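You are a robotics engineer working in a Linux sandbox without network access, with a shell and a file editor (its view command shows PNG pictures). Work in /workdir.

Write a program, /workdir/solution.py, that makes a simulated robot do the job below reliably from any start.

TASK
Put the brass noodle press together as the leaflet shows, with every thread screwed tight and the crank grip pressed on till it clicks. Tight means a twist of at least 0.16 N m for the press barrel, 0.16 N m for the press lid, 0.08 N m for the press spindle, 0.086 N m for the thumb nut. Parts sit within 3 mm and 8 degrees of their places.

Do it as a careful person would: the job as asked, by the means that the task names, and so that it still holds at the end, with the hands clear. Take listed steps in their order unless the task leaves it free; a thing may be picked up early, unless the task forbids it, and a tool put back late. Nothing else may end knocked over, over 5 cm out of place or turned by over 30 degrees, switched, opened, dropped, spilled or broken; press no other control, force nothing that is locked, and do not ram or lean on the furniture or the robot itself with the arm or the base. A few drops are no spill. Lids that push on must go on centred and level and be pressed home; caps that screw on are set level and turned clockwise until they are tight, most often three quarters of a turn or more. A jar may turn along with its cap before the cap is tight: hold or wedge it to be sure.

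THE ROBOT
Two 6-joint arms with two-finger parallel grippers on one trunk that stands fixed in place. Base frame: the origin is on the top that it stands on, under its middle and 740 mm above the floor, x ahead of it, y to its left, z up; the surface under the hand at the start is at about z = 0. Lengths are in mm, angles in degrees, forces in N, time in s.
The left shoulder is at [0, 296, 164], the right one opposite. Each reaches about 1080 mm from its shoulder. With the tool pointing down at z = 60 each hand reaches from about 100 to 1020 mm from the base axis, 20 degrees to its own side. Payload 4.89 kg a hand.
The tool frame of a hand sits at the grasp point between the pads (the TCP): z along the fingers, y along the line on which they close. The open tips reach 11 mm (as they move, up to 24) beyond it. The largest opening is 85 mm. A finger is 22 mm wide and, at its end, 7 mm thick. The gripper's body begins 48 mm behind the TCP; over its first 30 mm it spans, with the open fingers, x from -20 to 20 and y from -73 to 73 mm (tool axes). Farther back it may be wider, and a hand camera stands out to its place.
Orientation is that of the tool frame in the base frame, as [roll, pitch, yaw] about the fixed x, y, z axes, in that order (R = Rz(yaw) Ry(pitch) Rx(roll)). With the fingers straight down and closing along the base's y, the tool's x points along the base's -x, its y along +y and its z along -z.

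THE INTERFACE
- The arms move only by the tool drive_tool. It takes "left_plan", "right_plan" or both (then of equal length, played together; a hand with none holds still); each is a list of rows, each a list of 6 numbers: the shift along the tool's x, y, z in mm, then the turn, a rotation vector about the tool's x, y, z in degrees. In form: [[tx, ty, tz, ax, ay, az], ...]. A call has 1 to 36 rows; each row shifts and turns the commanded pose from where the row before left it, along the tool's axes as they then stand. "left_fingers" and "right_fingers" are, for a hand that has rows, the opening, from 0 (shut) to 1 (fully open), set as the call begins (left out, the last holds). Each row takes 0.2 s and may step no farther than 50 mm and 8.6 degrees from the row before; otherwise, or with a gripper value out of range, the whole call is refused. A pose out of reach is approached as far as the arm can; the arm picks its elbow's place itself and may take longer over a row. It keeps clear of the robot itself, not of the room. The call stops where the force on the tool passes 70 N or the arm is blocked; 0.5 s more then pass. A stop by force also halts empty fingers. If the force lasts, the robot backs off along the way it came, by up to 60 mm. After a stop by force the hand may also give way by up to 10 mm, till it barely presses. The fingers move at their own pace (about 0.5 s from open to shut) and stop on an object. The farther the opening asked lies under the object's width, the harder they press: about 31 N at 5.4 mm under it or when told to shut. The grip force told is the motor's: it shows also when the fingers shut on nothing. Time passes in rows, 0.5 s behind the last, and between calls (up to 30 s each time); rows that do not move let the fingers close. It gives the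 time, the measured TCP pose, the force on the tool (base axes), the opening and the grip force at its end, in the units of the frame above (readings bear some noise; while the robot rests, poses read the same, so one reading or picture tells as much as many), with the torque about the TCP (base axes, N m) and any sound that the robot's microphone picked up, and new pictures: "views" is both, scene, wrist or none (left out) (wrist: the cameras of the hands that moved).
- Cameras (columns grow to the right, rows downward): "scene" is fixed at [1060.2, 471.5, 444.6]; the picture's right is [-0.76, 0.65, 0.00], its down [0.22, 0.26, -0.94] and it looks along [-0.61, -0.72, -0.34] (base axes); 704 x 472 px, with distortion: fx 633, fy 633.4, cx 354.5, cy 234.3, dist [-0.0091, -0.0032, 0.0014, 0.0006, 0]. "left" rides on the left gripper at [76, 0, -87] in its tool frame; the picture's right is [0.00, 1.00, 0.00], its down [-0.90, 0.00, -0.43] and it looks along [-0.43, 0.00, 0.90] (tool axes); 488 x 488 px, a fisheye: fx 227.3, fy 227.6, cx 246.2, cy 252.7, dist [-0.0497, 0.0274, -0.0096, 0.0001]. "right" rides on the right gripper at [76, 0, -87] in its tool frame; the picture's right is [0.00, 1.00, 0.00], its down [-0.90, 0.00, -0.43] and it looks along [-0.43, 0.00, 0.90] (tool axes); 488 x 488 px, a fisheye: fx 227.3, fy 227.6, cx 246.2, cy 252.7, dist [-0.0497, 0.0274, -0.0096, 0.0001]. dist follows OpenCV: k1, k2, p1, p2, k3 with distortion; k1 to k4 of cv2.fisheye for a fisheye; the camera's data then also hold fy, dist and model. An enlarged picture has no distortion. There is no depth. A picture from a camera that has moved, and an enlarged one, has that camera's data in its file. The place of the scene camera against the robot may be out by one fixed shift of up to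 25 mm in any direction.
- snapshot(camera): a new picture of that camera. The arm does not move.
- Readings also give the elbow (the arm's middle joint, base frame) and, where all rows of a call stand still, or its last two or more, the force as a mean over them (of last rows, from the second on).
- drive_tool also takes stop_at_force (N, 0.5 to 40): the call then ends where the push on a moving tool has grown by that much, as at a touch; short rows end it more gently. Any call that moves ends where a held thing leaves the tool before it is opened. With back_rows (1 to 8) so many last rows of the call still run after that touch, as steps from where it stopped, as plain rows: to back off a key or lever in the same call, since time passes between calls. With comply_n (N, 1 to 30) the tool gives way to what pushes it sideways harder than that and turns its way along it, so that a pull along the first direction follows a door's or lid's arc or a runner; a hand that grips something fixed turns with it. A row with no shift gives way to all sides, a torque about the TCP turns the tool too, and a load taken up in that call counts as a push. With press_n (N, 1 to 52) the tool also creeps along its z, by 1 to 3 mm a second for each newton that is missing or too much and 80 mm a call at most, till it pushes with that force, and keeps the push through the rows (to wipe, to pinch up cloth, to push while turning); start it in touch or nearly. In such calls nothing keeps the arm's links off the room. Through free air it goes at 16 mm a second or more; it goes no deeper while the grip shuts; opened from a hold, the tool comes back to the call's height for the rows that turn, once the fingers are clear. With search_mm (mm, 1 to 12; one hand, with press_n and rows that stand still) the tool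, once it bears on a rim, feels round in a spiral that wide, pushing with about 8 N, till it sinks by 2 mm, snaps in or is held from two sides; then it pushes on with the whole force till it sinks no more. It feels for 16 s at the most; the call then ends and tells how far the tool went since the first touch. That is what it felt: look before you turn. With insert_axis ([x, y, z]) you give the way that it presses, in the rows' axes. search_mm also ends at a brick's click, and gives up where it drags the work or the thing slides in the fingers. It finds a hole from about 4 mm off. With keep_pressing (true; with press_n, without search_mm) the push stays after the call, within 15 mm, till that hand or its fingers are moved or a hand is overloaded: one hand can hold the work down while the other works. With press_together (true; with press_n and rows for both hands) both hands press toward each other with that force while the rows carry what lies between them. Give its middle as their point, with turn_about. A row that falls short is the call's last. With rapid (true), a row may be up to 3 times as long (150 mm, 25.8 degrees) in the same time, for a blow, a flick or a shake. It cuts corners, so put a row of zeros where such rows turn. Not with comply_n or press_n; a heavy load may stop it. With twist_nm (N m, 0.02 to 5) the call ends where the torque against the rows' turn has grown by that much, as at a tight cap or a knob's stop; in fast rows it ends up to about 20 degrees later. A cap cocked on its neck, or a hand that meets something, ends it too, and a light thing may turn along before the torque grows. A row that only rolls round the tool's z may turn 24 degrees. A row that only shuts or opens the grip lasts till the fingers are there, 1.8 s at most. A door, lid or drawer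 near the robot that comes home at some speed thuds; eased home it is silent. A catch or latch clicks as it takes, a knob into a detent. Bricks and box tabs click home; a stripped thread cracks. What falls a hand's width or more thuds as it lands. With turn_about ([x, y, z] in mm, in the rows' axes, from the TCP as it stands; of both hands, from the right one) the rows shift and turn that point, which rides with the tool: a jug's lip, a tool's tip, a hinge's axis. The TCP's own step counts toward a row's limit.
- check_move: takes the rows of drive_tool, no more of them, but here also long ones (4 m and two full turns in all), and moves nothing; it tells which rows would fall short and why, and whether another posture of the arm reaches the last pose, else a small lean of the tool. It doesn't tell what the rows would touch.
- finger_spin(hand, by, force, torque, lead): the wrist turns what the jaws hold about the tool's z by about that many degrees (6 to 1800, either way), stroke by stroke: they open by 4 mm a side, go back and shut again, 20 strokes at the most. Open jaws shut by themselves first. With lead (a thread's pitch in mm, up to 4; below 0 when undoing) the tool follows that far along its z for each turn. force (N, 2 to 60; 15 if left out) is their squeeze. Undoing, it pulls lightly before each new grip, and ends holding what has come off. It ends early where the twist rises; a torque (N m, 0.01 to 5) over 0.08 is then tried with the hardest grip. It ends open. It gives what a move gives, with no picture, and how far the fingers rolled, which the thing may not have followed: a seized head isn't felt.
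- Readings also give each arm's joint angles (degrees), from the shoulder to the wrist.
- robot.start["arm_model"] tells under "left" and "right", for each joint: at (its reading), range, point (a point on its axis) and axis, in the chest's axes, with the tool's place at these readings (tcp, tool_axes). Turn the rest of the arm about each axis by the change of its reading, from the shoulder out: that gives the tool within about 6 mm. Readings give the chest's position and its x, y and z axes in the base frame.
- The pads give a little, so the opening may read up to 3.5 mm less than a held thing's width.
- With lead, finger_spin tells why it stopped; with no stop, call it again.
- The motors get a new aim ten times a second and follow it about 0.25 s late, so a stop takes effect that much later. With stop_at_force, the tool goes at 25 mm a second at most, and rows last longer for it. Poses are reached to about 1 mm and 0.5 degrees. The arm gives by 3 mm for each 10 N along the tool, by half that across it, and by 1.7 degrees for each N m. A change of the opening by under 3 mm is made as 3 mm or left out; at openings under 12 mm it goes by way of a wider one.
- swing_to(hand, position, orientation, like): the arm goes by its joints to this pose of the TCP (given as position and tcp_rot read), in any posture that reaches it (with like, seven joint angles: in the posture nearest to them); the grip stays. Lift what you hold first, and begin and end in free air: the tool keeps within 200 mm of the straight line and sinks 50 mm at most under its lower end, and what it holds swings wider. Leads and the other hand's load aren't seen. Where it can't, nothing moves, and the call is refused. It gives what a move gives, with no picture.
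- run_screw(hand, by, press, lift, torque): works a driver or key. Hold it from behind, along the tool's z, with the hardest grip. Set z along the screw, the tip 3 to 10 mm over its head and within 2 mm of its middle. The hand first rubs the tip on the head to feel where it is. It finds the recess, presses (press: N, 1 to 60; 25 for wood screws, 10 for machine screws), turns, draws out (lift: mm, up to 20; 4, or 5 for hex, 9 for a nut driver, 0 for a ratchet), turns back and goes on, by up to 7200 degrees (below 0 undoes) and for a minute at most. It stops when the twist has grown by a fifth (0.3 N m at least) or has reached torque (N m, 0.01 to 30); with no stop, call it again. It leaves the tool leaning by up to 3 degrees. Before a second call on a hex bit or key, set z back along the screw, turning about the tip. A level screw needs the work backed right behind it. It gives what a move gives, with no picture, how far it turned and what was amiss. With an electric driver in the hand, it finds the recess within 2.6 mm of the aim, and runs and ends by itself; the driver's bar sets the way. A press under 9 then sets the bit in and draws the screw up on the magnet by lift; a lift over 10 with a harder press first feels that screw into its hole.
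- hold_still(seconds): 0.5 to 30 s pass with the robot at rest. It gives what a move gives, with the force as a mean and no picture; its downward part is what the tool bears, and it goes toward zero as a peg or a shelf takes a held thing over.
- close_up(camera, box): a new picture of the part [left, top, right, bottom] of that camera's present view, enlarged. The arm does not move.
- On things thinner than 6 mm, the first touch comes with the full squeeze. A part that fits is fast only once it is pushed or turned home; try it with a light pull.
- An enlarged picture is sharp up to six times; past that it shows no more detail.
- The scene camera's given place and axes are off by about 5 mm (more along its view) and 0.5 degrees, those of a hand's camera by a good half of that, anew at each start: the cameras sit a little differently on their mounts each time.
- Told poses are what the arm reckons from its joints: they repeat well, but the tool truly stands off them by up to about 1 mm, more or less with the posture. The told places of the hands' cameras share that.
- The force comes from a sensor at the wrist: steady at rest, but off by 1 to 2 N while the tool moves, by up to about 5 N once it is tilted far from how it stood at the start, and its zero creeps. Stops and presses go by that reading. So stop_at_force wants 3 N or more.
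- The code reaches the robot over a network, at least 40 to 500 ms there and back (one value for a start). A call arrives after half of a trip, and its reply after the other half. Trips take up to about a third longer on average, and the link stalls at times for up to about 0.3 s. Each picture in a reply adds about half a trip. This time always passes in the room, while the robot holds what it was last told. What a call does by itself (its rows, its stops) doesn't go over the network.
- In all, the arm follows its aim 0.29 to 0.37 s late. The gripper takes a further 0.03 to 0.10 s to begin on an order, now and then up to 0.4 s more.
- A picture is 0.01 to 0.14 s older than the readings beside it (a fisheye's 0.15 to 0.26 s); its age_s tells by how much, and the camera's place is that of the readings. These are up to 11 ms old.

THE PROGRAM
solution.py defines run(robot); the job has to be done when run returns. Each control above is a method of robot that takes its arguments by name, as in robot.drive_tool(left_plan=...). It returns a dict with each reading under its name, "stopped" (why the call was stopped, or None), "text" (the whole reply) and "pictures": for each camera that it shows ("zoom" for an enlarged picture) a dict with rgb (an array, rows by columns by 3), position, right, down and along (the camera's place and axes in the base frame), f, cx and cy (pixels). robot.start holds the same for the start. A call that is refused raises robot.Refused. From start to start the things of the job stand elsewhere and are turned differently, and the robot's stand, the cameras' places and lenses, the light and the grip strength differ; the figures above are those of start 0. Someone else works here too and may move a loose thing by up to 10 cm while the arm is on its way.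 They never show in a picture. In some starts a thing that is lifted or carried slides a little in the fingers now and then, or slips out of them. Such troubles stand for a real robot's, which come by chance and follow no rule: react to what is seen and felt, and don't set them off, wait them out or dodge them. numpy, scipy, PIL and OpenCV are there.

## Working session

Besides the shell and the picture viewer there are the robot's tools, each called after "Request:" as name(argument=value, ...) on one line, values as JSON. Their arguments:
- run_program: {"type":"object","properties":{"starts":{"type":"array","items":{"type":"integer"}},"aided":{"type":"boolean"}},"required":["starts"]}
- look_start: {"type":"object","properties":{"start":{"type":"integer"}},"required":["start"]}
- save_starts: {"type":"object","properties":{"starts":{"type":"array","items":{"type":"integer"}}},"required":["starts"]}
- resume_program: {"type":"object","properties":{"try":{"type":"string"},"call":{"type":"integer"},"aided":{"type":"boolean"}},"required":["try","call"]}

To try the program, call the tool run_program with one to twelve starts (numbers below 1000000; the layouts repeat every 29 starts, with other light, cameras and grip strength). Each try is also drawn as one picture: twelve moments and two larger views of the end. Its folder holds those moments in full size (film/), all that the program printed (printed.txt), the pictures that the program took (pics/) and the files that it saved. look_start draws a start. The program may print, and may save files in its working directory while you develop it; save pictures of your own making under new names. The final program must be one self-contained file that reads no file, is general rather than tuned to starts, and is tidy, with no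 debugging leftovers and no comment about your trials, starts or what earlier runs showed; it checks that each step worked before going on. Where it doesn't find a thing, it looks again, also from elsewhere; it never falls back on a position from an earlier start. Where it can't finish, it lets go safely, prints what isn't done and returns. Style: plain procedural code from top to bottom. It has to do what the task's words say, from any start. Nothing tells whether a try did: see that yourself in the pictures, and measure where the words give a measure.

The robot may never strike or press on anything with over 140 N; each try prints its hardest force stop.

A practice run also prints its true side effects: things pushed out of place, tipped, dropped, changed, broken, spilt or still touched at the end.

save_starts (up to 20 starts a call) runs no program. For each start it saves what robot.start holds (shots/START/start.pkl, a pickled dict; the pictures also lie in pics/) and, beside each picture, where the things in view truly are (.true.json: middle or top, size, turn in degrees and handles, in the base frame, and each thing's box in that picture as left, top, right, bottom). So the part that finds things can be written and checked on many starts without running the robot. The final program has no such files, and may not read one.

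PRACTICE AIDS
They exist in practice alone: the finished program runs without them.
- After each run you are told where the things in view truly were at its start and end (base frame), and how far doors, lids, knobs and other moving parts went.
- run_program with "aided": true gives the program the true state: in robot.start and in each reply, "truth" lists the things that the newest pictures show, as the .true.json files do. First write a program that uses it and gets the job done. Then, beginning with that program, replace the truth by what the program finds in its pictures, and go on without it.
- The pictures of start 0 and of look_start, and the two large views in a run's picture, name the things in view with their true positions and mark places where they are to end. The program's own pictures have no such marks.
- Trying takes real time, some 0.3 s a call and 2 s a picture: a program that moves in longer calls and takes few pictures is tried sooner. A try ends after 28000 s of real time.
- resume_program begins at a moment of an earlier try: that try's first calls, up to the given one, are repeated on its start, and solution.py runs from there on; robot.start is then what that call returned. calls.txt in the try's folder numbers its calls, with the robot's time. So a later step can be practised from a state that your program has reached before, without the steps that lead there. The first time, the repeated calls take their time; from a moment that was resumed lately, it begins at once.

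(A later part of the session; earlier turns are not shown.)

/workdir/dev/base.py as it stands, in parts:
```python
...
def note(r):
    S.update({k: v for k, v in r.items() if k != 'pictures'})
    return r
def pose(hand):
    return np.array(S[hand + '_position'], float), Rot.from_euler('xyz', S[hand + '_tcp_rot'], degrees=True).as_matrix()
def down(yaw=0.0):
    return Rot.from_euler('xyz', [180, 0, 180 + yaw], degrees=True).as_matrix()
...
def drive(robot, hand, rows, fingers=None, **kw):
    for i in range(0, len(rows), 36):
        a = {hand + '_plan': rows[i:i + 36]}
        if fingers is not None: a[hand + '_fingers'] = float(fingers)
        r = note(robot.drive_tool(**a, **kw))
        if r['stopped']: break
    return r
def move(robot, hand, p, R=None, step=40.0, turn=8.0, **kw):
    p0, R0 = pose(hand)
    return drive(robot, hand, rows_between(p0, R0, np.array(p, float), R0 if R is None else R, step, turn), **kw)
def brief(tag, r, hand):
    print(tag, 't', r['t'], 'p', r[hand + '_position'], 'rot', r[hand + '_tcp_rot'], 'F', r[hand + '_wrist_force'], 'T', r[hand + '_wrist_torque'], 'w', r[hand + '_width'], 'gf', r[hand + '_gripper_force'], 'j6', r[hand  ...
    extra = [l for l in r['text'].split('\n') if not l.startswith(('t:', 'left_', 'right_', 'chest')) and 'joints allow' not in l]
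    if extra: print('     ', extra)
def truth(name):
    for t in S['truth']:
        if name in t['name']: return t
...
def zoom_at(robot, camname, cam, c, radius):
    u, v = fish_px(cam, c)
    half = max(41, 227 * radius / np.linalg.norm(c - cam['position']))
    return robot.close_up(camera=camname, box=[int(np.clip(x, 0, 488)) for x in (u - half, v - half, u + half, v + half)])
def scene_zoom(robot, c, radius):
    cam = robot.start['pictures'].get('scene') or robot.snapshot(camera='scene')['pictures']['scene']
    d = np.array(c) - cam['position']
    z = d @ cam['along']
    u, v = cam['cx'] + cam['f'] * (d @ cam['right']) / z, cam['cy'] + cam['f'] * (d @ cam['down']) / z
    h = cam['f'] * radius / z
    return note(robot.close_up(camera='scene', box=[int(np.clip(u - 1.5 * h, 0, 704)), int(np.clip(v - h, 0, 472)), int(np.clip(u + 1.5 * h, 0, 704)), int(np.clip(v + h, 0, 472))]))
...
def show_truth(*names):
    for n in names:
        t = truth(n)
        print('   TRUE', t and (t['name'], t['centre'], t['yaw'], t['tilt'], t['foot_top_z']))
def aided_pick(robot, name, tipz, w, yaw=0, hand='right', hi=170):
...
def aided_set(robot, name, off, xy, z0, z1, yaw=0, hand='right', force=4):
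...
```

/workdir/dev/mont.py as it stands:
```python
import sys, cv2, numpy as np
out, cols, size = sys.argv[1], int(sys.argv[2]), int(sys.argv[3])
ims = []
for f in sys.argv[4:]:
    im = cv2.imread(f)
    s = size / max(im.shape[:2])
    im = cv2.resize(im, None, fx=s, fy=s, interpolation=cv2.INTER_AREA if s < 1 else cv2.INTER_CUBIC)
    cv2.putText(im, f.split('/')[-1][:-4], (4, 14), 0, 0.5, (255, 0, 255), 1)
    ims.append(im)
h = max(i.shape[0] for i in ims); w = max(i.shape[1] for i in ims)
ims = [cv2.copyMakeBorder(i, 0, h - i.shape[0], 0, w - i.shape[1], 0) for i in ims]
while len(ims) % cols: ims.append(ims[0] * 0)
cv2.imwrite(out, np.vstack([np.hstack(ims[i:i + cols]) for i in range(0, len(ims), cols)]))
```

```bash
cd /workdir; d=$(ls -d runs/* | tail -1); echo $d; cut -c1-300 $d/printed.txt; tail -3 $d/calls.txt; python3 dev/mont.py tmp/a.png 3 560 $d/pics/*zoom.png
```

```text
runs/008_start0
piston shut t 150.6 p [708.1, -222.2, 86.6] rot [179.8, 0.0, 179.7] F [0.0, 0.4, 0.5] T [-0.03, 0.0, 0.0] w 16.1 gf 30.6 j6 5.8
piston over t 155.9 p [565.5, -161.2, 225.9] rot [179.9, -0.1, -179.8] F [-0.7, 0.4, -1.2] T [-0.05, -0.11, 0.01] w 16.1 gf 30.7 j6 13.2
piston touch t 167.7 p [565.5, -160.6, 152.6] rot [179.9, -0.1, -179.8] F [-0.5, 0.8, 0.1] T [-0.1, -0.07, 0.0] w 16.1 gf 30.0 j6 13.3
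      ["stopped in row 16 (right hand): the force on the tool changed by as much as was asked; the commanded pose now lies on the row's line, as far along as the tool got"]
   foot at [ 565.4 -160.4   78. ]
   TRUE ('press piston', [565.0, -161.0, 108.0], -46.0, 0, [78.0, 139.0])
   TRUE ('press stand', [565.0, -160.0, 40.0], 90.0, 0, [12.0, 68.0])
   TRUE ('press piston', [565.0, -161.0, 108.0], -46.0, 0, [78.0, 139.0])
   TRUE ('press stand', [565.0, -160.0, 40.0], 90.0, 0, [12.0, 68.0])
lid shut t 180.2 p [436.2, -407.1, 52.1] rot [-180.0, -0.1, 179.7] F [0.0, -0.8, 0.0] T [0.02, 0.01, 0.0] w 31.1 gf 30.8 j6 -18.6
lid over t 187.9 p [565.9, -159.8, 192.4] rot [179.8, -0.3, -60.4] F [-0.1, 0.3, -1.6] T [-0.04, -0.03, -0.01] w 31.1 gf 30.6 j6 -105.9
lid touch t 190.1 p [564.5, -159.9, 183.7] rot [179.9, -0.1, -60.4] F [-1.7, 0.0, -3.2] T [0.01, -0.06, -0.02] w 31.1 gf 30.3 j6 -106.0
      ["stopped in row 8 (right hand): the force on the tool changed by as much as was asked; the commanded pose now lies on the row's line, as far along as the tool got"]
   foot at [ 564.3 -159.8  143.6]
   TRUE ('press lid', [565.0, -160.0, 158.0], 77.0, 0, [143.0, 172.0])
   TRUE ('press stand', [565.0, -160.0, 40.0], 90.0, 0, [12.0, 68.0])
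stroke t 193.3 p [564.6, -160.4, 182.4] rot [-179.8, 0.1, 60.0] F [-2.9, -2.5, -3.3] T [-0.12, 0.18, 0.04] w 30.4 gf 28.1 j6 133.5
   TRUE ('press lid', [565.0, -160.0, 156.0], -157.0, 0, [142.0, 170.0])
regrip t 199.9 p [565.0, -159.9, 182.8] rot [179.9, 0.2, -60.0] F [-1.6, -1.3, -0.3] T [0.06, 0.01, -0.02] w 31.5 gf 30.8 j6 -106.5
stroke t 202.7 p [564.8, -160.0, 181.4] rot [180.0, 0.2, 60.1] F [-0.2, -0.1, 0.0] T [0.01, 0.01, 0.02] w 31.5 gf 30.4 j6 133.6
   TRUE ('press lid', [565.0, -160.0, 155.0], -37.0, 0, [141.0, 169.0])
regrip t 208.4 p [565.0, -160.4, 182.2] rot [-179.8, 0.0, -59.9] F [-1.0, -0.6, 0.3] T [0.0, -0.05, -0.02] w 31.5 gf 30.9 j6 -106.5
stroke t 211.2 p [565.7, -159.4, 180.7] rot [-179.8, 0.0, 59.6] F [-2.2, 1.3, 0.3] T [0.09, -0.01, 0.02] w 31.5 gf 30.7 j6 133.9
   TRUE ('press lid', [565.0, -160.0, 153.0], 83.0, 0, [139.0, 168.0])
regrip t 216.8 p [565.3, -159.7, 180.6] rot [-180.0, 0.1, -60.2] F [-2.6, -1.3, 0.7] T [0.0, 0.02, -0.01] w 30.4 gf 30.8 j6 -106.2
stroke t 219.7 p [565.0, -160.0, 179.4] rot [-180.0, 0.1, 59.9] F [-0.5, 0.1, -0.4] T [0.0, -0.02, 0.02] w 30.4 gf 31.1 j6 133.7
   TRUE ('press lid', [565.0, -160.0, 152.0], -157.0, 0, [138.0, 166.0])
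regrip t 225.3 p [565.1, -160.0, 179.7] rot [-179.8, 0.0, -60.2] F [-0.6, 0.6, 0.5] T [-0.11, 0.01, -0.03] w 31.5 gf 30.3 j6 -106.3
stroke t 227.7 p [564.9, -159.9, 179.0] rot [-179.9, 0.0, -174.9] F [-0.2, -1.0, -1.1] T [0.15, -0.03, -0.29] w 30.4 gf 30.7 j6 8.6
      ['stopped in row 7 (right hand): the torque grew by the amount asked; the commanded pose is now the measured one']
   TRUE ('press lid', [565.0, -160.0, 151.0], 78.0, 0, [137.0, 165.0])
hold t 229.2 p [564.9, -159.9, 179.0] rot [-179.9, 0.0, -173.6] F [0.9, -0.4, -0.3] T [0.05, 0.13, -0.3] w 30.4 gf 30.6 j6 7.3
creep t 230.6 p [564.9, -159.9, 179.0] rot [-179.9, 0.0, -173.7] F [0.7, -0.2, -0.1] T [-0.01, 0.1, 0.19] w 30.4 gf 30.6 j6 7.4
creep t 232.1 p [564.9, -159.9, 179.0] rot [-179.9, 0.0, -174.8] F [0.7, -0.1, -0.4] T [-0.01, 0.11, 0.24] w 30.4 gf 30.7 j6 8.5
creep t 233.5 p [564.9, -159.9, 179.0] rot [-179.9, 0.0, -175.7] F [0.0, -0.1, 0.0] T [0.0, -0.01, 0.27] w 30.4 gf 30.3 j6 9.3
   TRUE ('press lid', [565.0, -160.0, 151.0], 76.0, 0, [137.0, 165.0])
   TRUE ('press barrel', [565.0, -160.0, 105.0], -147.0, 0, [62.0, 147.0])
   TRUE ('press stand', [565.0, -160.0, 40.0], 90.0, 0, [12.0, 68.0])
101 233.5 s drive_tool
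102 233.6 s snapshot
103 233.8 s close_up
```

View /workdir/tmp/a.png

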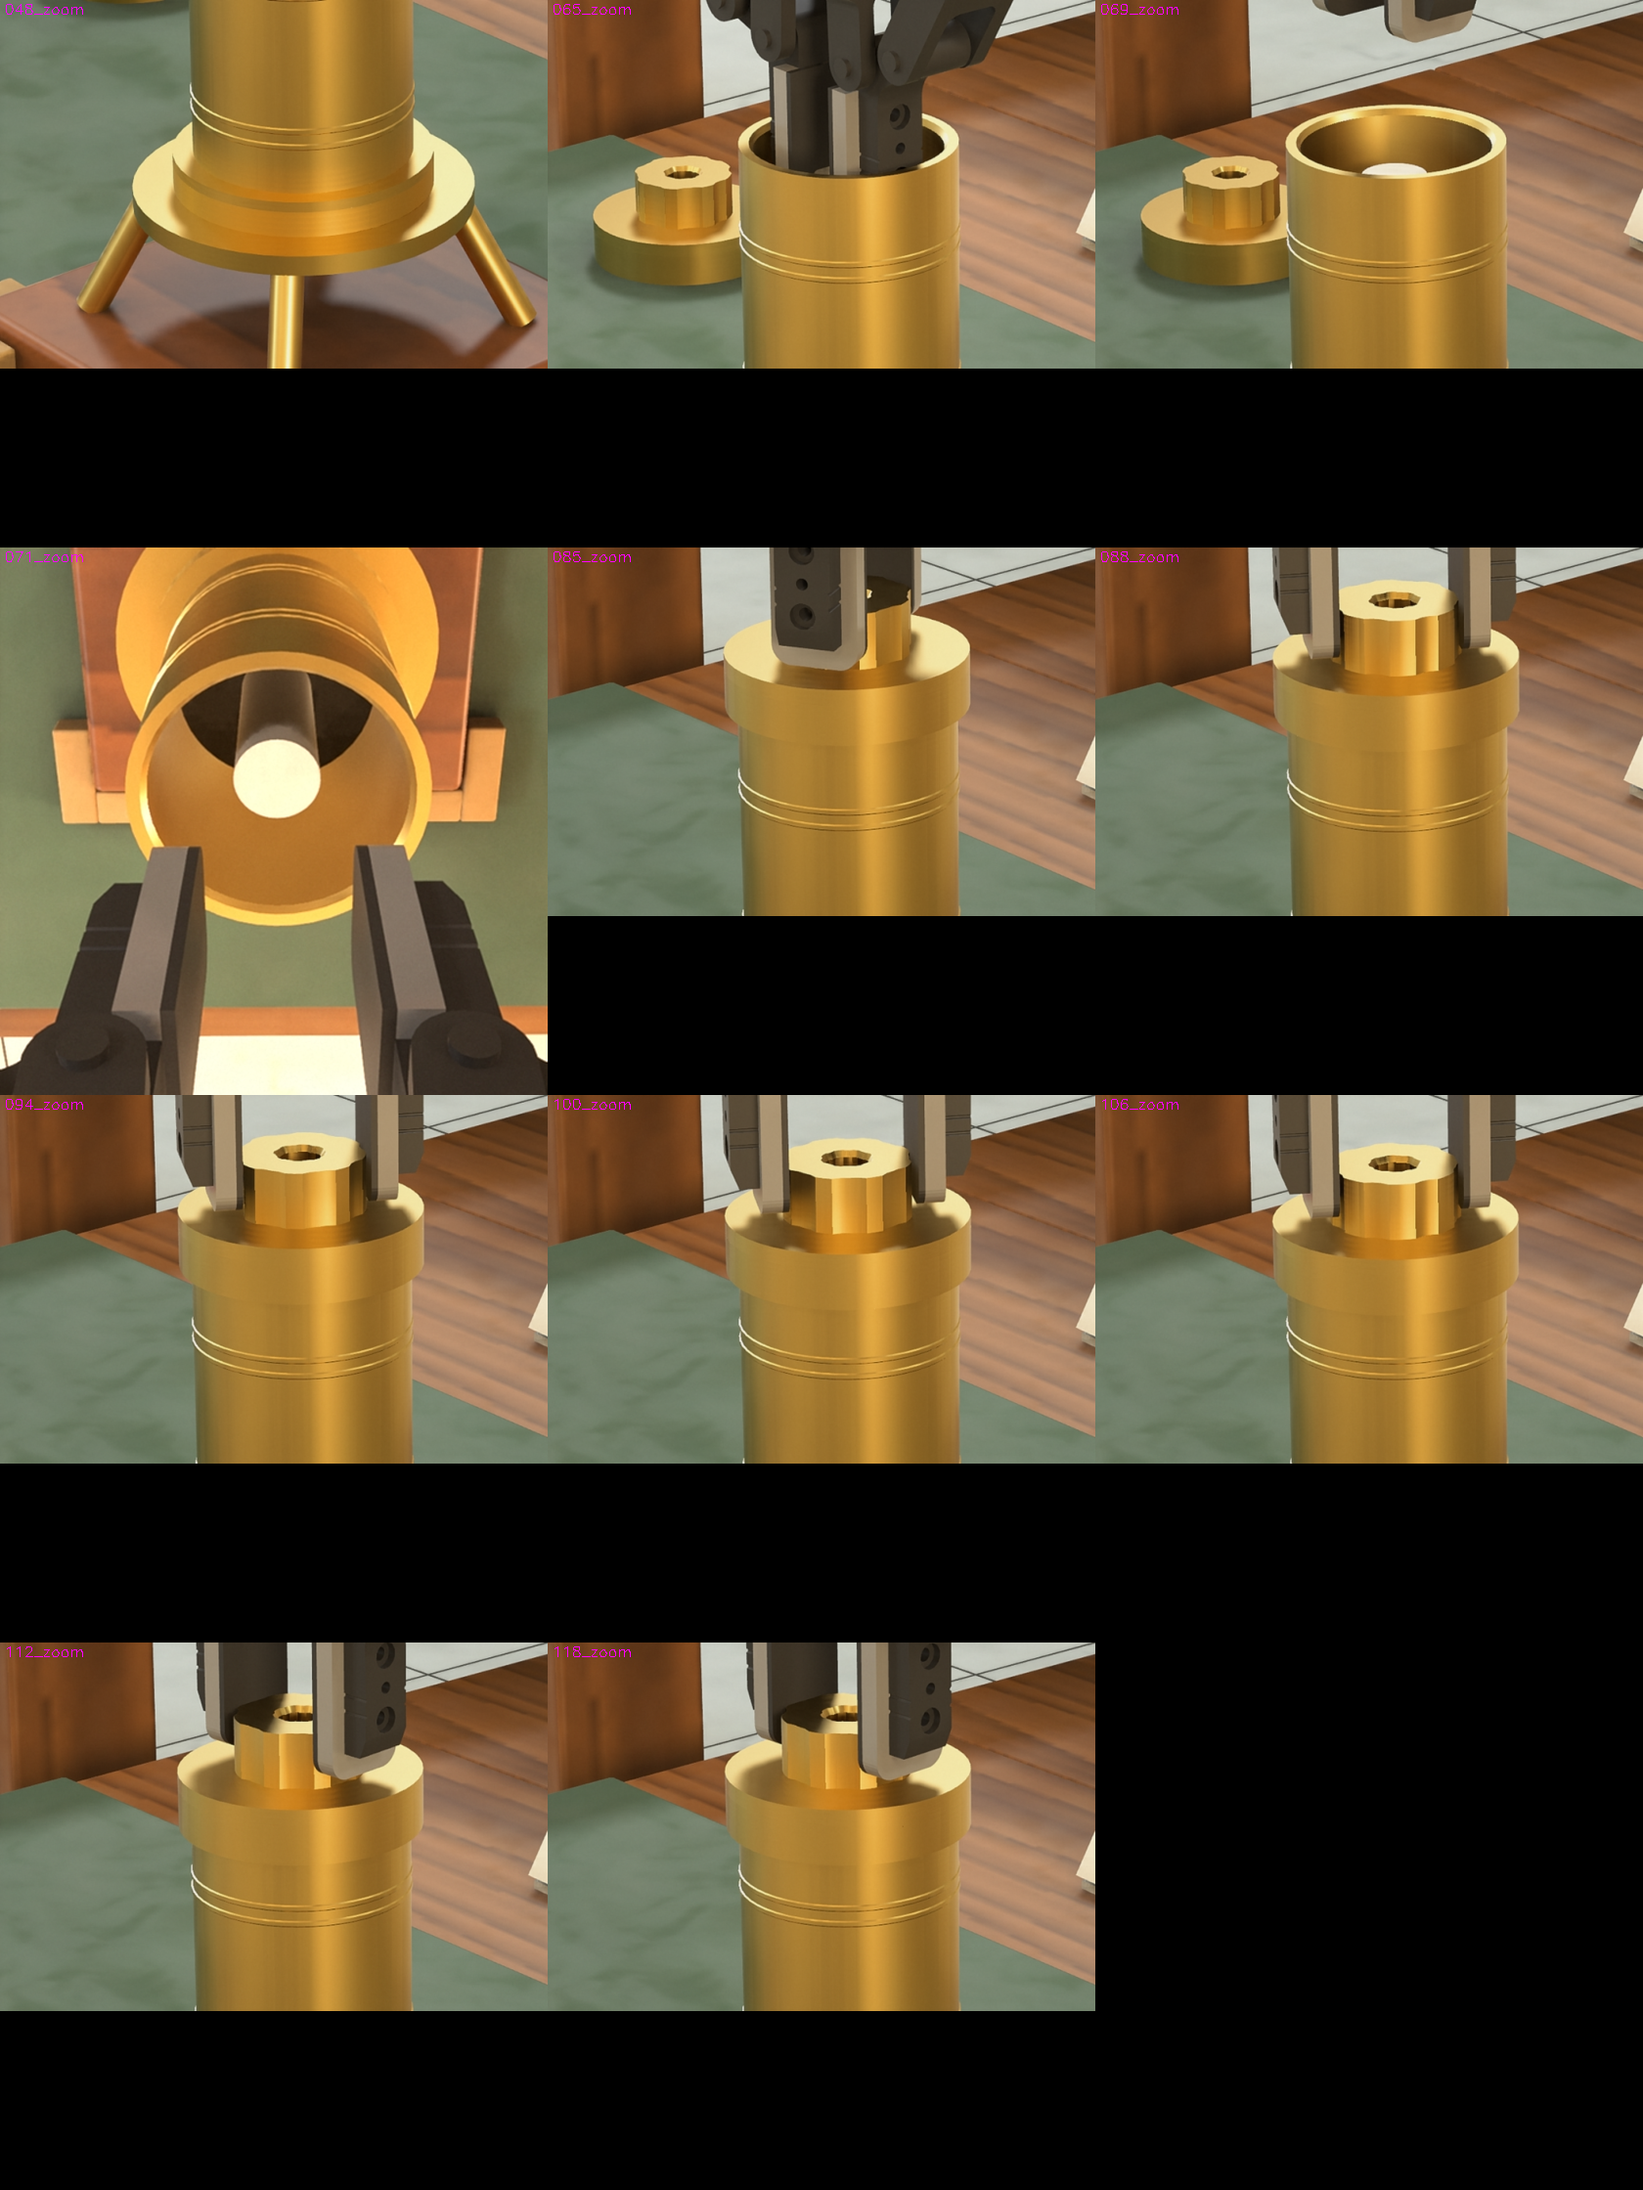

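```bash
cd /workdir; cat > dev/e5.py <<'EOF'
def run(robot):
    note(robot.start)
    A = np.array([565., -160.])
    drive(robot, 'right', [[0] * 6], fingers=45 / 85)
    move(robot, 'right', pose('right')[0] + [0, 0, 50], down())
    off = aided_pick(robot, 'spindle', 27, 26, hi=240)
    aided_set(robot, 'spindle', off, A, 170, 135, yaw=120)
    scene_zoom(robot, [565, -160, 180], 45); show_truth('spindle', 'stand')
    hand = 'right'
    for i in range(14):
        r = drive(robot, hand, [[0, 0, 0, 0, 0, 12]] * 20, twist_nm=0.06, press_n=3)
        brief('stroke', r, hand)
        note(robot.snapshot(camera='scene')); show_truth('spindle')
        if r['stopped']: break
        drive(robot, hand, [[0] * 6], fingers=34 / 85)
        drive(robot, hand, [[0, 0, 0, 0, 0, -24]] * 10)
        r = drive(robot, hand, [[0] * 6], fingers=0)
        brief('regrip', r, hand)
    r = note(robot.finger_spin(hand='right', by=90, force=15, torque=0.13, lead=3))
    brief('spin', r, hand)
    scene_zoom(robot, [565, -160, 180], 45); show_truth('spindle', 'lid', 'barrel', 'stand')
    move(robot, 'right', pose('right')[0] + [0, 0, 45], down(), fingers=1)
    cam = robot.snapshot(camera='right')['pictures']['right']
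    zoom_at(robot, 'right', cam, np.array([565, -160, 185]), 25)
EOF
cat dev/base.py dev/e5.py > solution.py
```

```text
(no output)
```

Request:
resume_program(try="008_start0", call=103, aided=true)

```text
start 0: the program ran to its end; ended at 334 s after 48 calls; force stops 0; side effects: none; picture: runs/009_start0/film.png
truly, at the start (base frame, mm): noodle die middle [415.0, -226.0, 20.0], turned -76.0 degrees; press piston middle [708.0, -222.0, 42.0], turned -47.0 degrees; press crank middle [635.0, 31.0, 36.0], turned 90.0 degrees; press barrel middle [657.0, -334.0, 55.0], turned 30.0 degrees; press lid middle [436.0, -407.0, 26.0], turned -44.0 degrees; press spindle middle [513.0, 168.0, 42.0], turned -100.0 degrees; thumb nut middle [569.0, 61.0, 20.0], turned -164.0 degrees; crank grip middle [545.0, 120.0, 32.0], turned 90.0 degrees; press stand middle [565.0, -160.0, 40.0], turned 90.0 degrees; tambi press leaflet middle [235.0, -130.0, 133.0], turned 86.0 degrees; tambi press work board middle [555.0, -160.0, 20.0], turned 90.0 degrees; maize cup middle [280.0, -680.0, 168.0], turned -90.0 degrees
truly, at the end (base frame, mm): press piston middle [566.0, -160.0, 108.0], turned -47.0 degrees; press crank middle [635.0, 32.0, 36.0], turned 90.0 degrees; press barrel middle [565.0, -160.0, 105.0], turned -148.0 degrees; press lid middle [565.0, -160.0, 151.0], turned 76.0 degrees; press spindle middle [565.0, -160.0, 173.0], turned 30.0 degrees; thumb nut middle [569.0, 61.0, 20.0], turned -164.0 degrees; crank grip middle [545.0, 120.0, 32.0], turned 90.0 degrees; press stand middle [565.0, -160.0, 40.0], turned 90.0 degrees; tambi press work board middle [555.0, -160.0, 20.0], turned 90.0 degrees; tambi press leaflet middle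 [235.0, -130.0, 133.0], turned 86.0 degrees
 199.3] rot [179.9, 0.1, 59.8] F [-4.0, -2.2, 2.3] T [-0.08, -0.02, 0.0] w 25.9 gf 30.6 j6 133.9
   TRUE ('press spindle', [566.0, -160.0, 178.0], 140.0, 0, [148.0, 208.0])
regrip t 268.4 p [565.2, -159.5, 198.2] rot [180.0, 0.1, -60.0] F [-2.1, -0.4, 0.3] T [-0.11, 0.04, -0.02] w 25.9 gf 30.4 j6 -106.4
stroke t 275.2 p [565.2, -160.0, 197.2] rot [-179.9, 0.1, 59.7] F [-0.6, 0.6, 2.7] T [-0.12, 0.05, 0.0] w 25.9 gf 30.5 j6 134.0
   TRUE ('press spindle', [565.0, -160.0, 177.0], -101.0, 0, [147.0, 207.0])
regrip t 281.1 p [565.5, -159.5, 196.3] rot [179.9, 0.2, -60.2] F [-1.6, -1.7, 0.0] T [0.07, 0.11, -0.01] w 25.9 gf 31.3 j6 -106.2
stroke t 285.9 p [565.2, -159.6, 195.3] rot [180.0, 0.1, 59.7] F [-0.9, -0.3, 2.4] T [0.03, -0.02, -0.01] w 25.9 gf 30.7 j6 133.9
   TRUE ('press spindle', [565.0, -160.0, 176.0], 19.0, 0, [146.0, 206.0])
regrip t 291.4 p [565.4, -159.6, 194.1] rot [179.8, 0.2, -60.0] F [-0.8, -1.0, 0.0] T [-0.01, 0.1, -0.02] w 25.9 gf 30.8 j6 -106.4
stroke t 296.2 p [565.3, -159.8, 193.2] rot [179.9, 0.0, 59.9] F [-0.4, 0.6, 3.1] T [-0.07, 0.0, 0.0] w 25.9 gf 31.0 j6 133.8
   TRUE ('press spindle', [565.0, -160.0, 175.0], 139.0, 0, [145.0, 205.0])
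regrip t 301.8 p [565.4, -159.7, 191.9] rot [179.9, 0.1, -59.9] F [1.5, -0.2, -0.1] T [0.09, 0.07, 0.01] w 25.9 gf 30.2 j6 -106.5
stroke t 306.6 p [565.3, -159.5, 191.1] rot [179.9, 0.1, 59.8] F [-0.3, 0.3, 3.0] T [-0.01, 0.02, -0.01] w 25.9 gf 30.7 j6 133.9
   TRUE ('press spindle', [565.0, -160.0, 174.0], -101.0, 0, [144.0, 204.0])
regrip t 312.1 p [565.3, -159.6, 189.7] rot [-180.0, 0.1, -59.9] F [-0.3, -0.1, 0.2] T [-0.02, -0.03, 0.0] w 25.5 gf 31.1 j6 -106.5
stroke t 316.1 p [565.5, -159.7, 189.2] rot [-180.0, 0.0, 116.2] F [0.4, -0.1, 0.3] T [0.02, -0.04, 0.0] w 25.5 gf 30.8 j6 77.4
      ['stopped in row 18 (right hand): the torque grew by the amount asked; the commanded pose is now the measured one']
   TRUE ('press spindle', [565.0, -160.0, 173.0], 76.0, 0, [143.0, 203.0])
spin t 329.6 p [565.4, -159.7, 189.2] rot [180.0, 0.0, 72.3] F [-0.2, -0.2, -0.3] T [0.01, -0.04, -0.01] w 38.5 gf 0.0 j6 121.3
      ['fingers rolled: 30.0', 'strokes: 2', 'stopped: the twist at the wrist rose to the torque asked for']
   TRUE ('press spindle', [565.0, -160.0, 173.0], 30.0, 0, [143.0, 203.0])
   TRUE ('press lid', [565.0, -160.0, 151.0], 76.0, 0, [137.0, 165.0])
   TRUE ('press barrel', [565.0, -160.0, 105.0], -148.0, 0, [62.0, 147.0])
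   TRUE ('press stand', [565.0, -160.0, 40.0], 90.0, 0, [12.0, 68.0])
```

```bash
cd /workdir; d=$(ls -d runs/* | tail -1); echo $d; tail -3 $d/calls.txt; head -12 $d/printed.txt | cut -c1-200;  python3 dev/mont.py tmp/a.png 3 520 $d/pics/*zoom.png
```

```text
runs/009_start0
149 333.8 s drive_tool
150 333.9 s snapshot
151 334.1 s close_up
spindle shut t 246.0 p [513.6, 168.3, 63.4] rot [179.8, -0.1, -179.9] F [0.0, -0.3, 2.3] T [0.0, 0.04, 0.0] w 25.9 gf 30.1 j6 41.8
spindle over t 253.7 p [566.0, -159.3, 221.0] rot [179.8, 0.2, -59.9] F [0.3, -0.8, -0.9] T [0.1, 0.03, -0.01] w 25.9 gf 30.5 j6 -106.5
spindle touch t 256.1 p [565.4, -159.3, 213.3] rot [179.7, 0.2, -59.9] F [-1.1, 0.2, -1.1] T [-0.09, -0.02, -0.02] w 25.9 gf 30.4 j6 -106.5
      ["stopped in row 9 (right hand): the force on the tool changed by as much as was asked; the commanded pose now lies on the row's line, as far along as the tool got"]
   foot at [ 564.8 -159.6  161.9]
   TRUE ('press spindle', [566.0, -160.0, 192.0], 20.0, 0, [162.0, 222.0])
   TRUE ('press stand', [565.0, -160.0, 40.0], 90.0, 0, [12.0, 68.0])
stroke t 262.1 p [565.3, -160.2, 199.3] rot [179.9, 0.1, 59.8] F [-4.0, -2.2, 2.3] T [-0.08, -0.02, 0.0] w 25.9 gf 30.6 j6 133.9
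   TRUE ('press spindle', [566.0, -160.0, 178.0], 140.0, 0, [148.0, 208.0])
regrip t 268.4 p [565.2, -159.5, 198.2] rot [180.0, 0.1, -60.0] F [-2.1, -0.4, 0.3] T [-0.11, 0.04, -0.02] w 25.9 gf 30.4 j6 -106.4
stroke t 275.2 p [565.2, -160.0, 197.2] rot [-179.9, 0.1, 59.7] F [-0.6, 0.6, 2.7] T [-0.12, 0.05, 0.0] w 25.9 gf 30.5 j6 134.0
   TRUE ('press spindle', [565.0, -160.0, 177.0], -101.0, 0, [147.0, 207.0])
```

View /workdir/tmp/a.png

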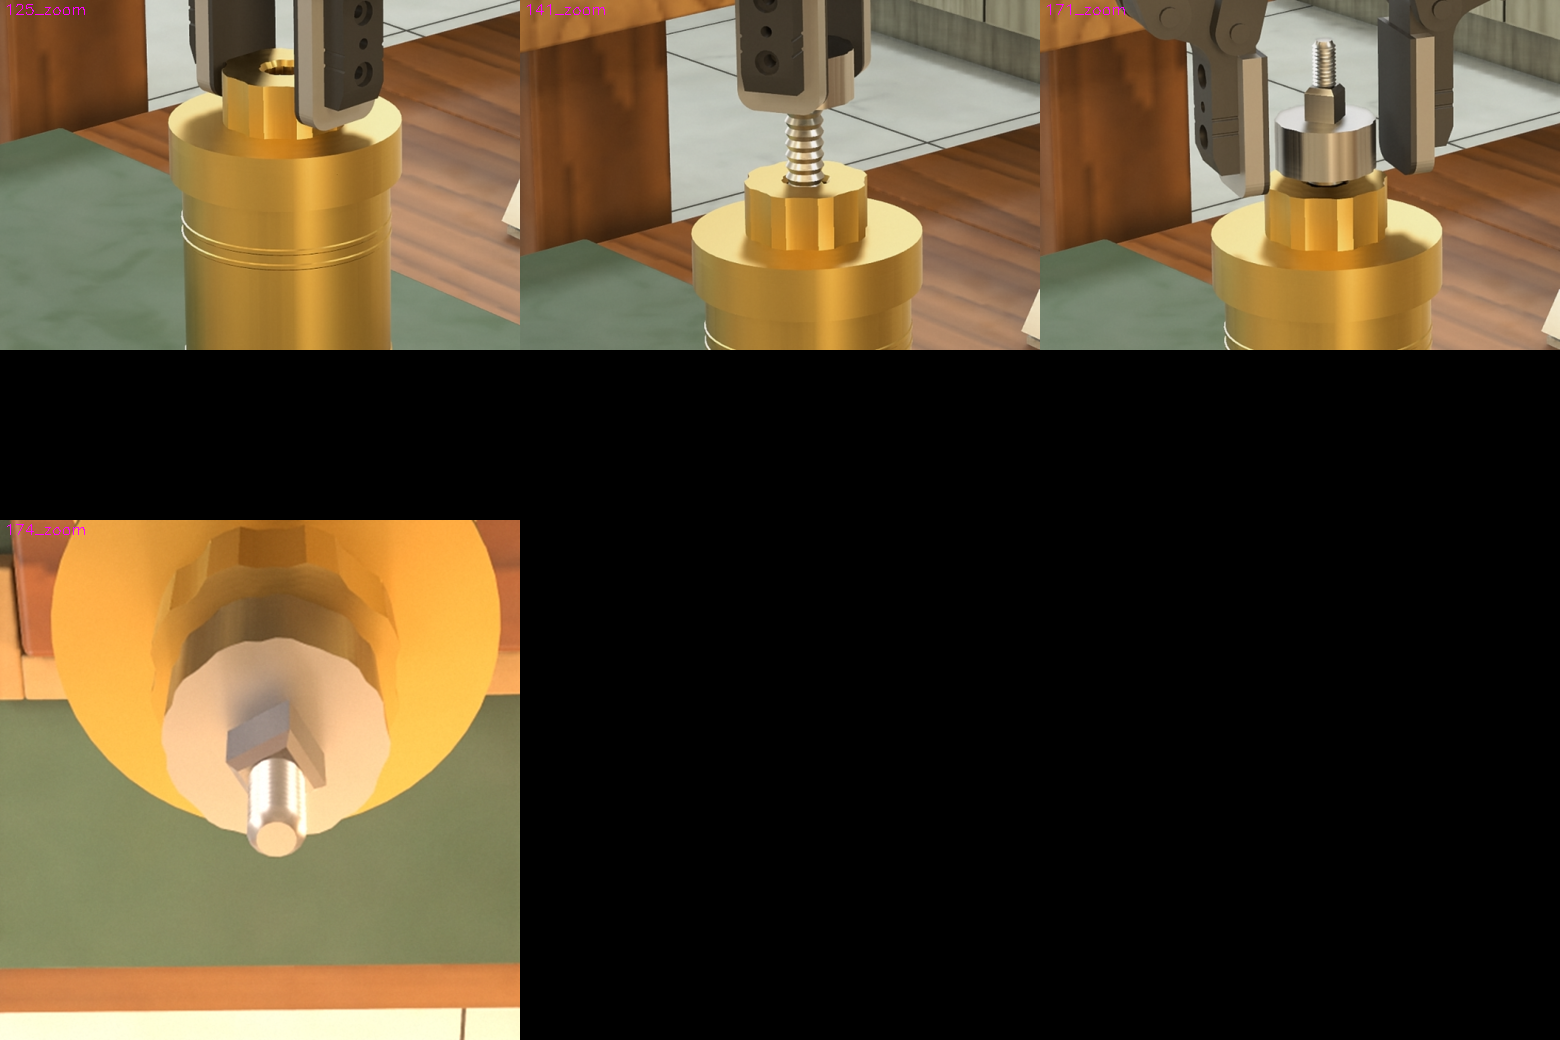

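```bash
cd /workdir; cat > dev/bp.py <<'EOF'
import json, numpy as np, cv2
def load(f):
    c = json.load(open(f.replace('.png', '.json')))
    c = {k: (np.array(v) if isinstance(v, list) else v) for k, v in c.items()}
    c['rgb'] = cv2.imread(f)[:, :, ::-1].copy()
    return c
def proj(c, P):
    d = np.asarray(P, float) - c['position']
    z = d @ c['along']
    return np.stack([c['cx'] + c['f'] * (d @ c['right']) / z, c['cy'] + c['f'] * (d @ c['down']) / z], -1)
def ortho(c, centre, half, res=0.1, ex=(1, 0, 0), ey=(0, 1, 0)):
    a = np.arange(-half[0], half[0], res); b = np.arange(-half[1], half[1], res)
    P = np.array(centre, float) + a[None, :, None] * np.array(ex) + b[:, None, None] * np.array(ey)
    uv = proj(c, P).astype(np.float32)
    im = cv2.remap(c['rgb'], uv[..., 0], uv[..., 1], cv2.INTER_CUBIC)[:, :, ::-1].copy()
    for x in np.arange(-100, 100, 5):
        i = int(round((x + half[0]) / res)); j = int(round((x + half[1]) / res))
        if 0 <= i < im.shape[1]: im[::6, i] = (255, 0, 255) if x else (0, 0, 255); cv2.putText(im, str(x), (i, 10), 0, 0.35, (255, 0, 0), 1)
        if 0 <= j < im.shape[0]: im[j, ::6] = (255, 0, 255) if x else (0, 0, 255); cv2.putText(im, str(x), (0, j), 0, 0.35, (255, 0, 0), 1)
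    return im
EOF
python3 - <<'EOF'
import sys; sys.path.insert(0,'dev')
from bp import *
c=load('runs/004_start0/pics/043_zoom.png')
a=ortho(c,[635,31,28],(50,15),0.07,ex=(0,1,0),ey=(1,0,0))
b=ortho(c,[635,31,51],(50,15),0.07,ex=(0,1,0),ey=(1,0,0))
c=load('runs/006_start0/pics/143_zoom.png')
d=ortho(c,[560.7,141.2+9,296.9],(50,22),0.07,ex=(-1,0,0),ey=(0,0,-1))
cv2.imwrite('tmp/a.png',np.vstack([a,b,d]))
ims=[]
for f,p in (('122',[560.6,138.2,296.3]),('102',[559.9,140.4,295.8]),('080',[559.2,139.9,296.5]),('059',[560.1,139.8,296.7])):
    c=load(f'runs/006_start0/pics/{f}_zoom.png')
    ims.append(ortho(c,p,(16 if f!='059' else 26,35),0.08,ex=(-1,0,0),ey=(0,0,-1)))
cv2.imwrite('tmp/b.png',np.hstack(ims))
EOF
```

```text
(no output)
```

View /workdir/tmp/a.png

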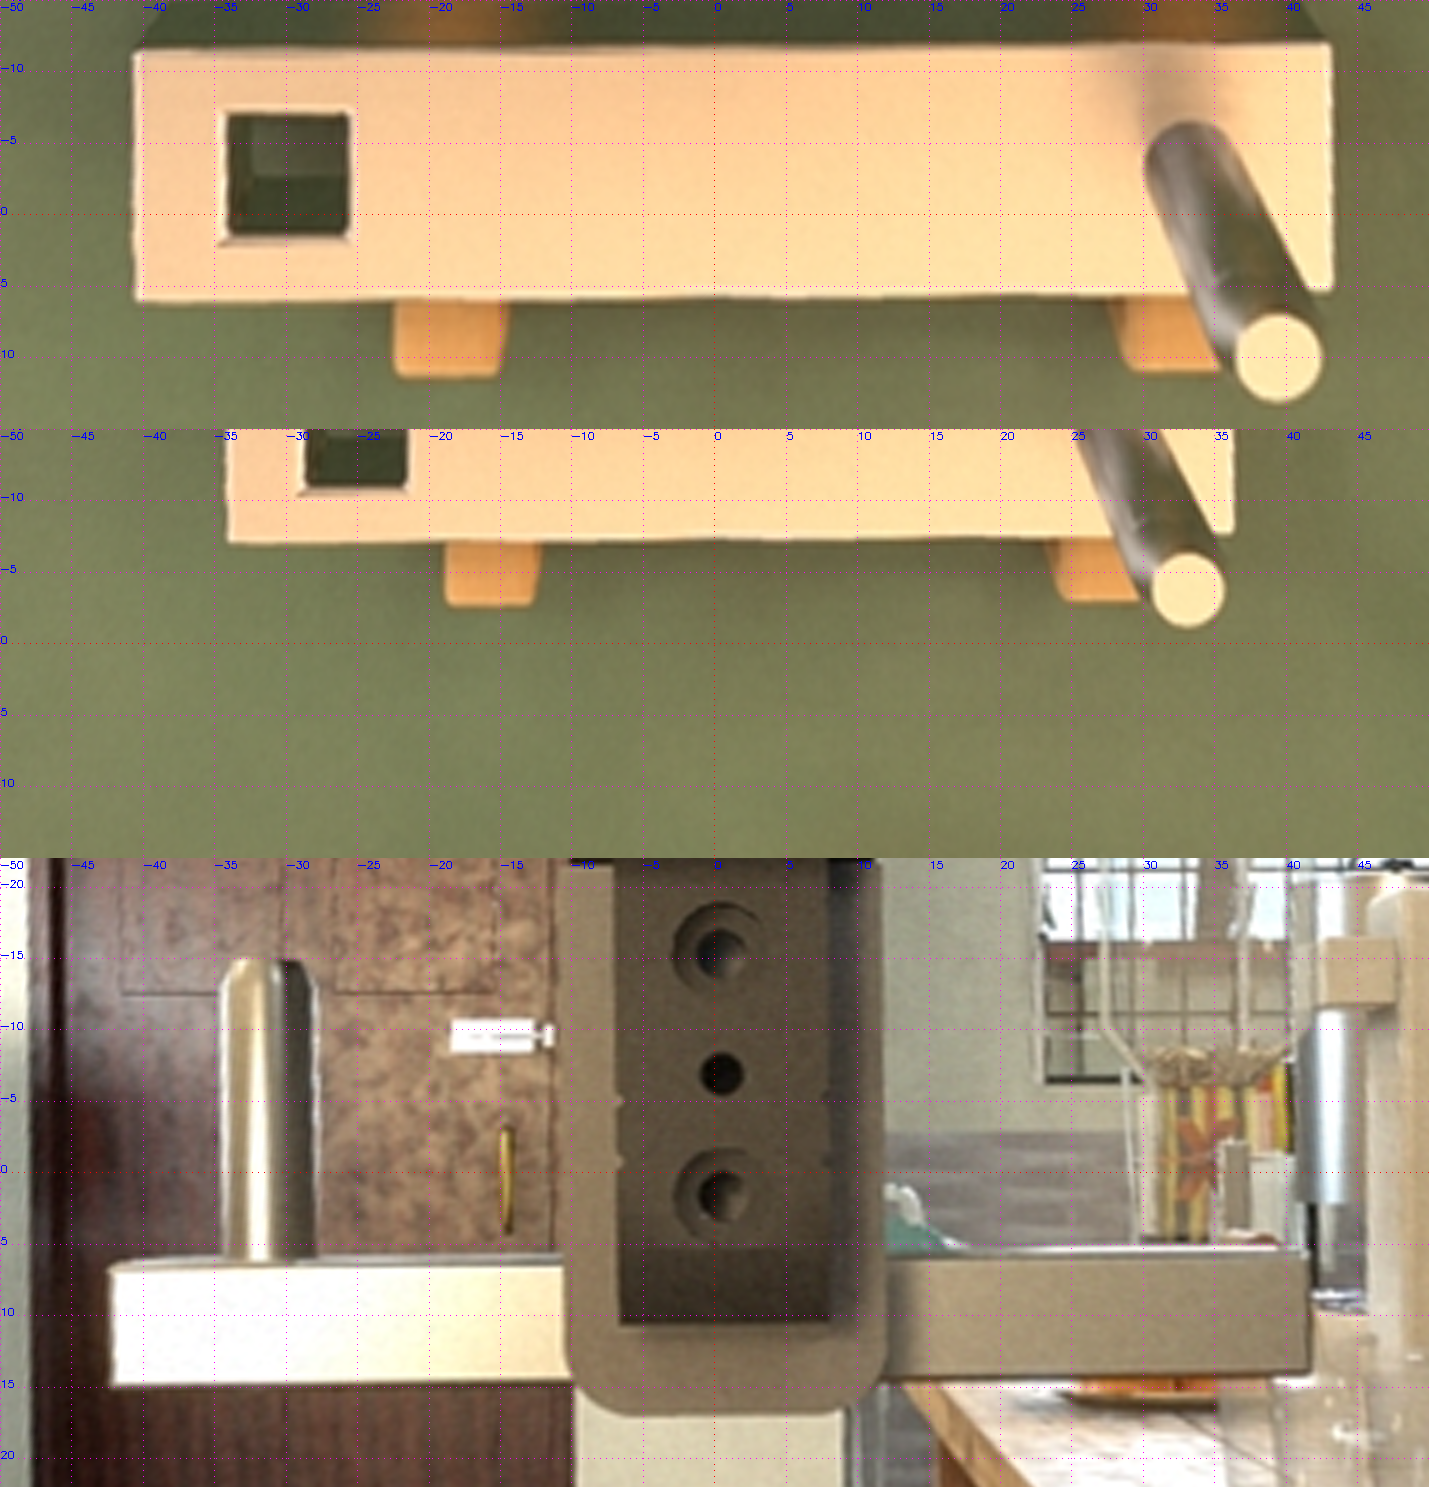

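View /workdir/tmp/b.png

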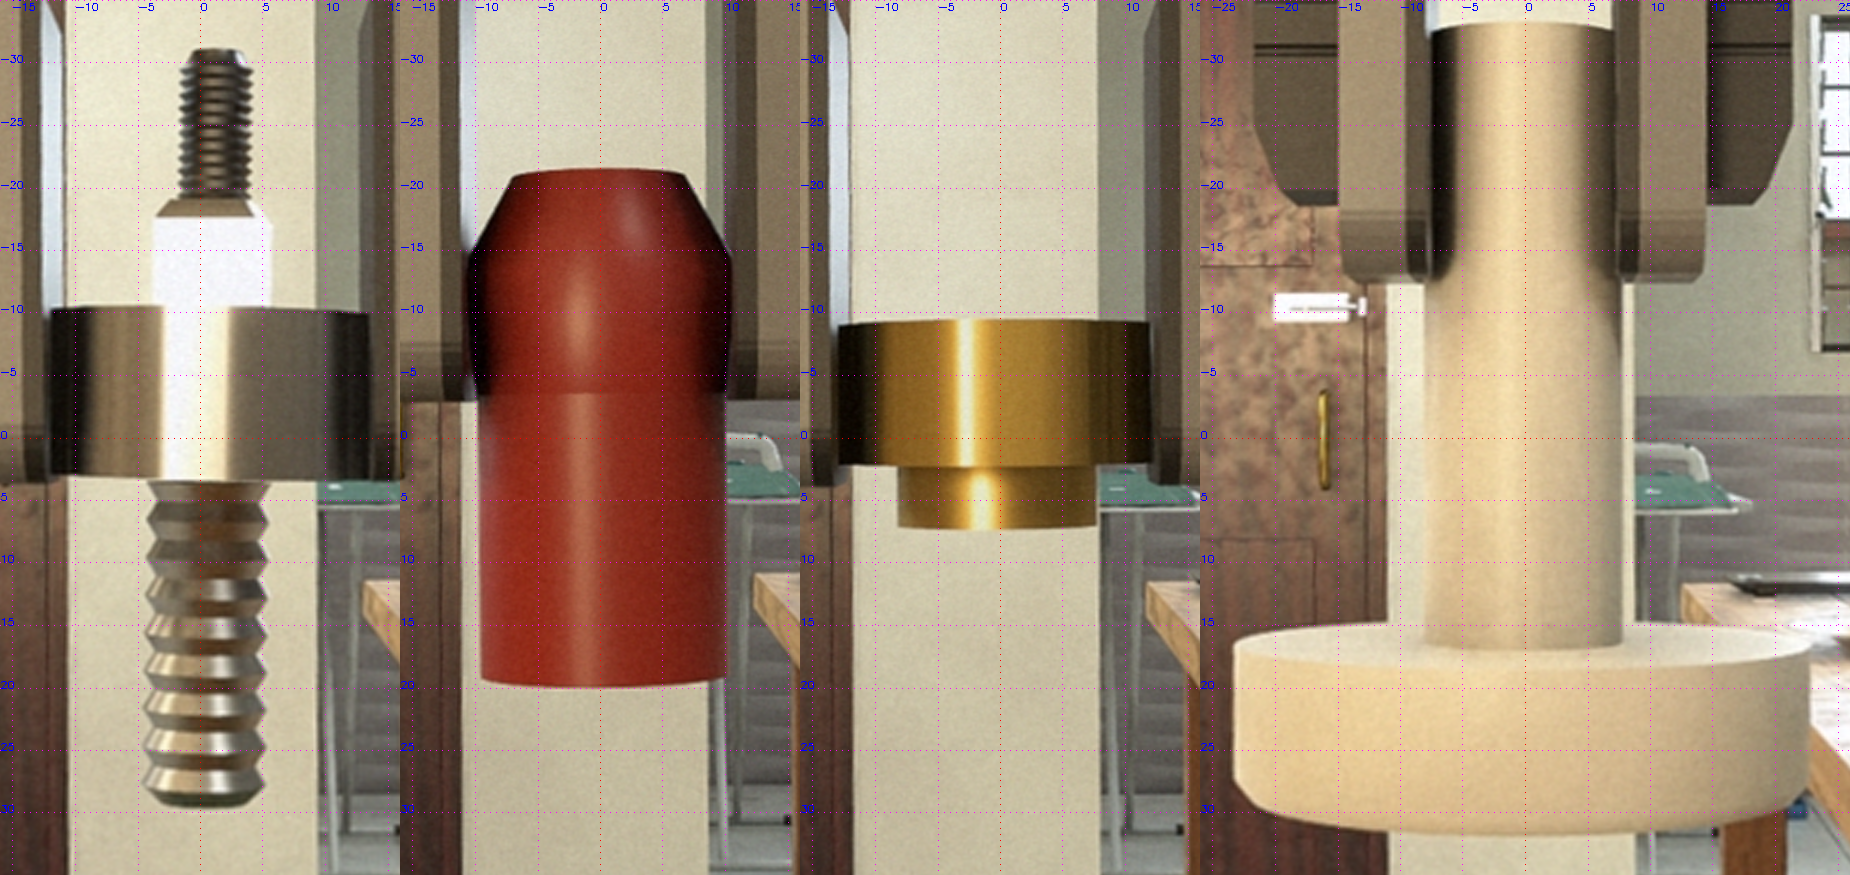

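```bash
cd /workdir; cat > dev/e6.py <<'EOF'
def creep(robot, hand, limit, step=2, n=30):
    for i in range(n):
        r = drive(robot, hand, [[0, 0, 0, 0, 0, step]])
        print('   creep j6', r[hand + '_joint angles'][6], 'Tz', r[hand + '_wrist_torque'][2], 'F', r[hand + '_wrist_force'], [l for l in r['text'].split('\n') if 'ound' in l or 'crack' in l])
        if r[hand + '_wrist_torque'][2] > limit: break
def run(robot):
    note(robot.start)
    A = np.array([565., -160.])
    hand = 'right'
    move(robot, hand, [565.3, -159.7, 143 + 29 + 23.8], down(), fingers=40 / 85)
    r = drive(robot, hand, [[0] * 6], fingers=0); brief('grip', r, hand)
    creep(robot, hand, 0.15)
    drive(robot, hand, [[0] * 6], fingers=40 / 85)
    move(robot, hand, pose(hand)[0] + [0, 0, 50], down())
    note(robot.snapshot(camera='scene')); show_truth('spindle', 'lid', 'barrel', 'stand')
    sq = truth('spindle')['yaw']; A = np.array(truth('spindle')['centre'][:2])
    yaw = 90 + (sq - 90 + 45) % 90 - 45
    # crank
    move(robot, hand, [635, 10, 245], down(90), fingers=38 / 85)
    move(robot, hand, [635, 10, 70], down(90))
    move(robot, hand, [635, 10, 45.8], down(90), stop_at_force=5)
    r = drive(robot, hand, [[0] * 6], fingers=0); brief('crank', r, hand)
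    pg, _ = pose(hand)
    off = pg - [635, 31.3 - 31.3, 20]
    off = Rot.from_euler('z', yaw - 90, degrees=True).apply(off)
    move(robot, hand, pg + [0, 0, 205], down(90))
    aided_set(robot, 'crank', off, A, 206, 175, yaw=yaw)
    scene_zoom(robot, [565, -160, 190], 45); show_truth('crank', 'spindle')
    r = drive(robot, hand, [[0] * 6] * 8, press_n=4); brief('press', r, hand); print('  foot', pose(hand)[0] - off)
    cam = robot.snapshot(camera='right')['pictures']['right']
    zoom_at(robot, 'right', cam, np.array([565, -160, 190]), 25)
    drive(robot, hand, [[0] * 6], fingers=36 / 85)
    move(robot, hand, pose(hand)[0] + [0, 0, 50])
    scene_zoom(robot, [565, -160, 190], 45); show_truth('crank', 'spindle')
    off = aided_pick(robot, 'nut', 7, 26, hi=250)
    aided_set(robot, 'nut', off, A, 206, 185, yaw=120)
    scene_zoom(robot, [565, -160, 190], 45); show_truth('nut', 'crank')
    r = drive(robot, hand, [[0] * 6] * 8, press_n=3); brief('press', r, hand); print('  foot', pose(hand)[0] - off)
    for i in range(12):
        r = drive(robot, hand, [[0, 0, 0, 0, 0, 12]] * 20, twist_nm=0.06, press_n=3)
        brief('stroke', r, hand)
        note(robot.snapshot(camera='scene')); show_truth('nut')
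        if r['stopped']: break
        drive(robot, hand, [[0] * 6], fingers=34 / 85)
        drive(robot, hand, [[0, 0, -0.1, 0, 0, -24]] * 10)
        r = drive(robot, hand, [[0] * 6], fingers=0)
        brief('regrip', r, hand)
    creep(robot, hand, 0.14)
    scene_zoom(robot, [565, -160, 190], 45); show_truth('nut', 'crank', 'spindle', 'lid', 'barrel', 'stand')
    drive(robot, hand, [[0] * 6], fingers=40 / 85)
    move(robot, hand, pose(hand)[0] + [0, 0, 50])
    move(robot, hand, pose(hand)[0], down())
    off = aided_pick(robot, 'crank grip', 15, 23, hi=270)
    note(robot.snapshot(camera='scene'))
    t = truth('press crank')
    pin = np.array(t['centre'][:2]) + 32.5 * np.array([np.cos(np.radians(t['yaw'])), np.sin(np.radians(t['yaw']))])
    aided_set(robot, 'grip', off, pin, 217, 185, yaw=0)
    for f in (8, 14, 20, 26):
        r = drive(robot, hand, [[0] * 6] * 8, press_n=f); brief('press %d' % f, r, hand); print('  foot', pose(hand)[0] - off)
        scene_zoom(robot, np.r_[pin, 205], 45); show_truth('crank grip', 'press crank', 'stand')
        if 'click' in r['text']: break
    drive(robot, hand, [[0] * 6], fingers=40 / 85)
    move(robot, hand, pose(hand)[0] + [0, 0, 50])
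    scene_zoom(robot, [565, -160, 150], 100); show_truth('crank grip', 'press crank', 'stand')
EOF
cat dev/base.py dev/e6.py > solution.py
```

```text
(no output)
```

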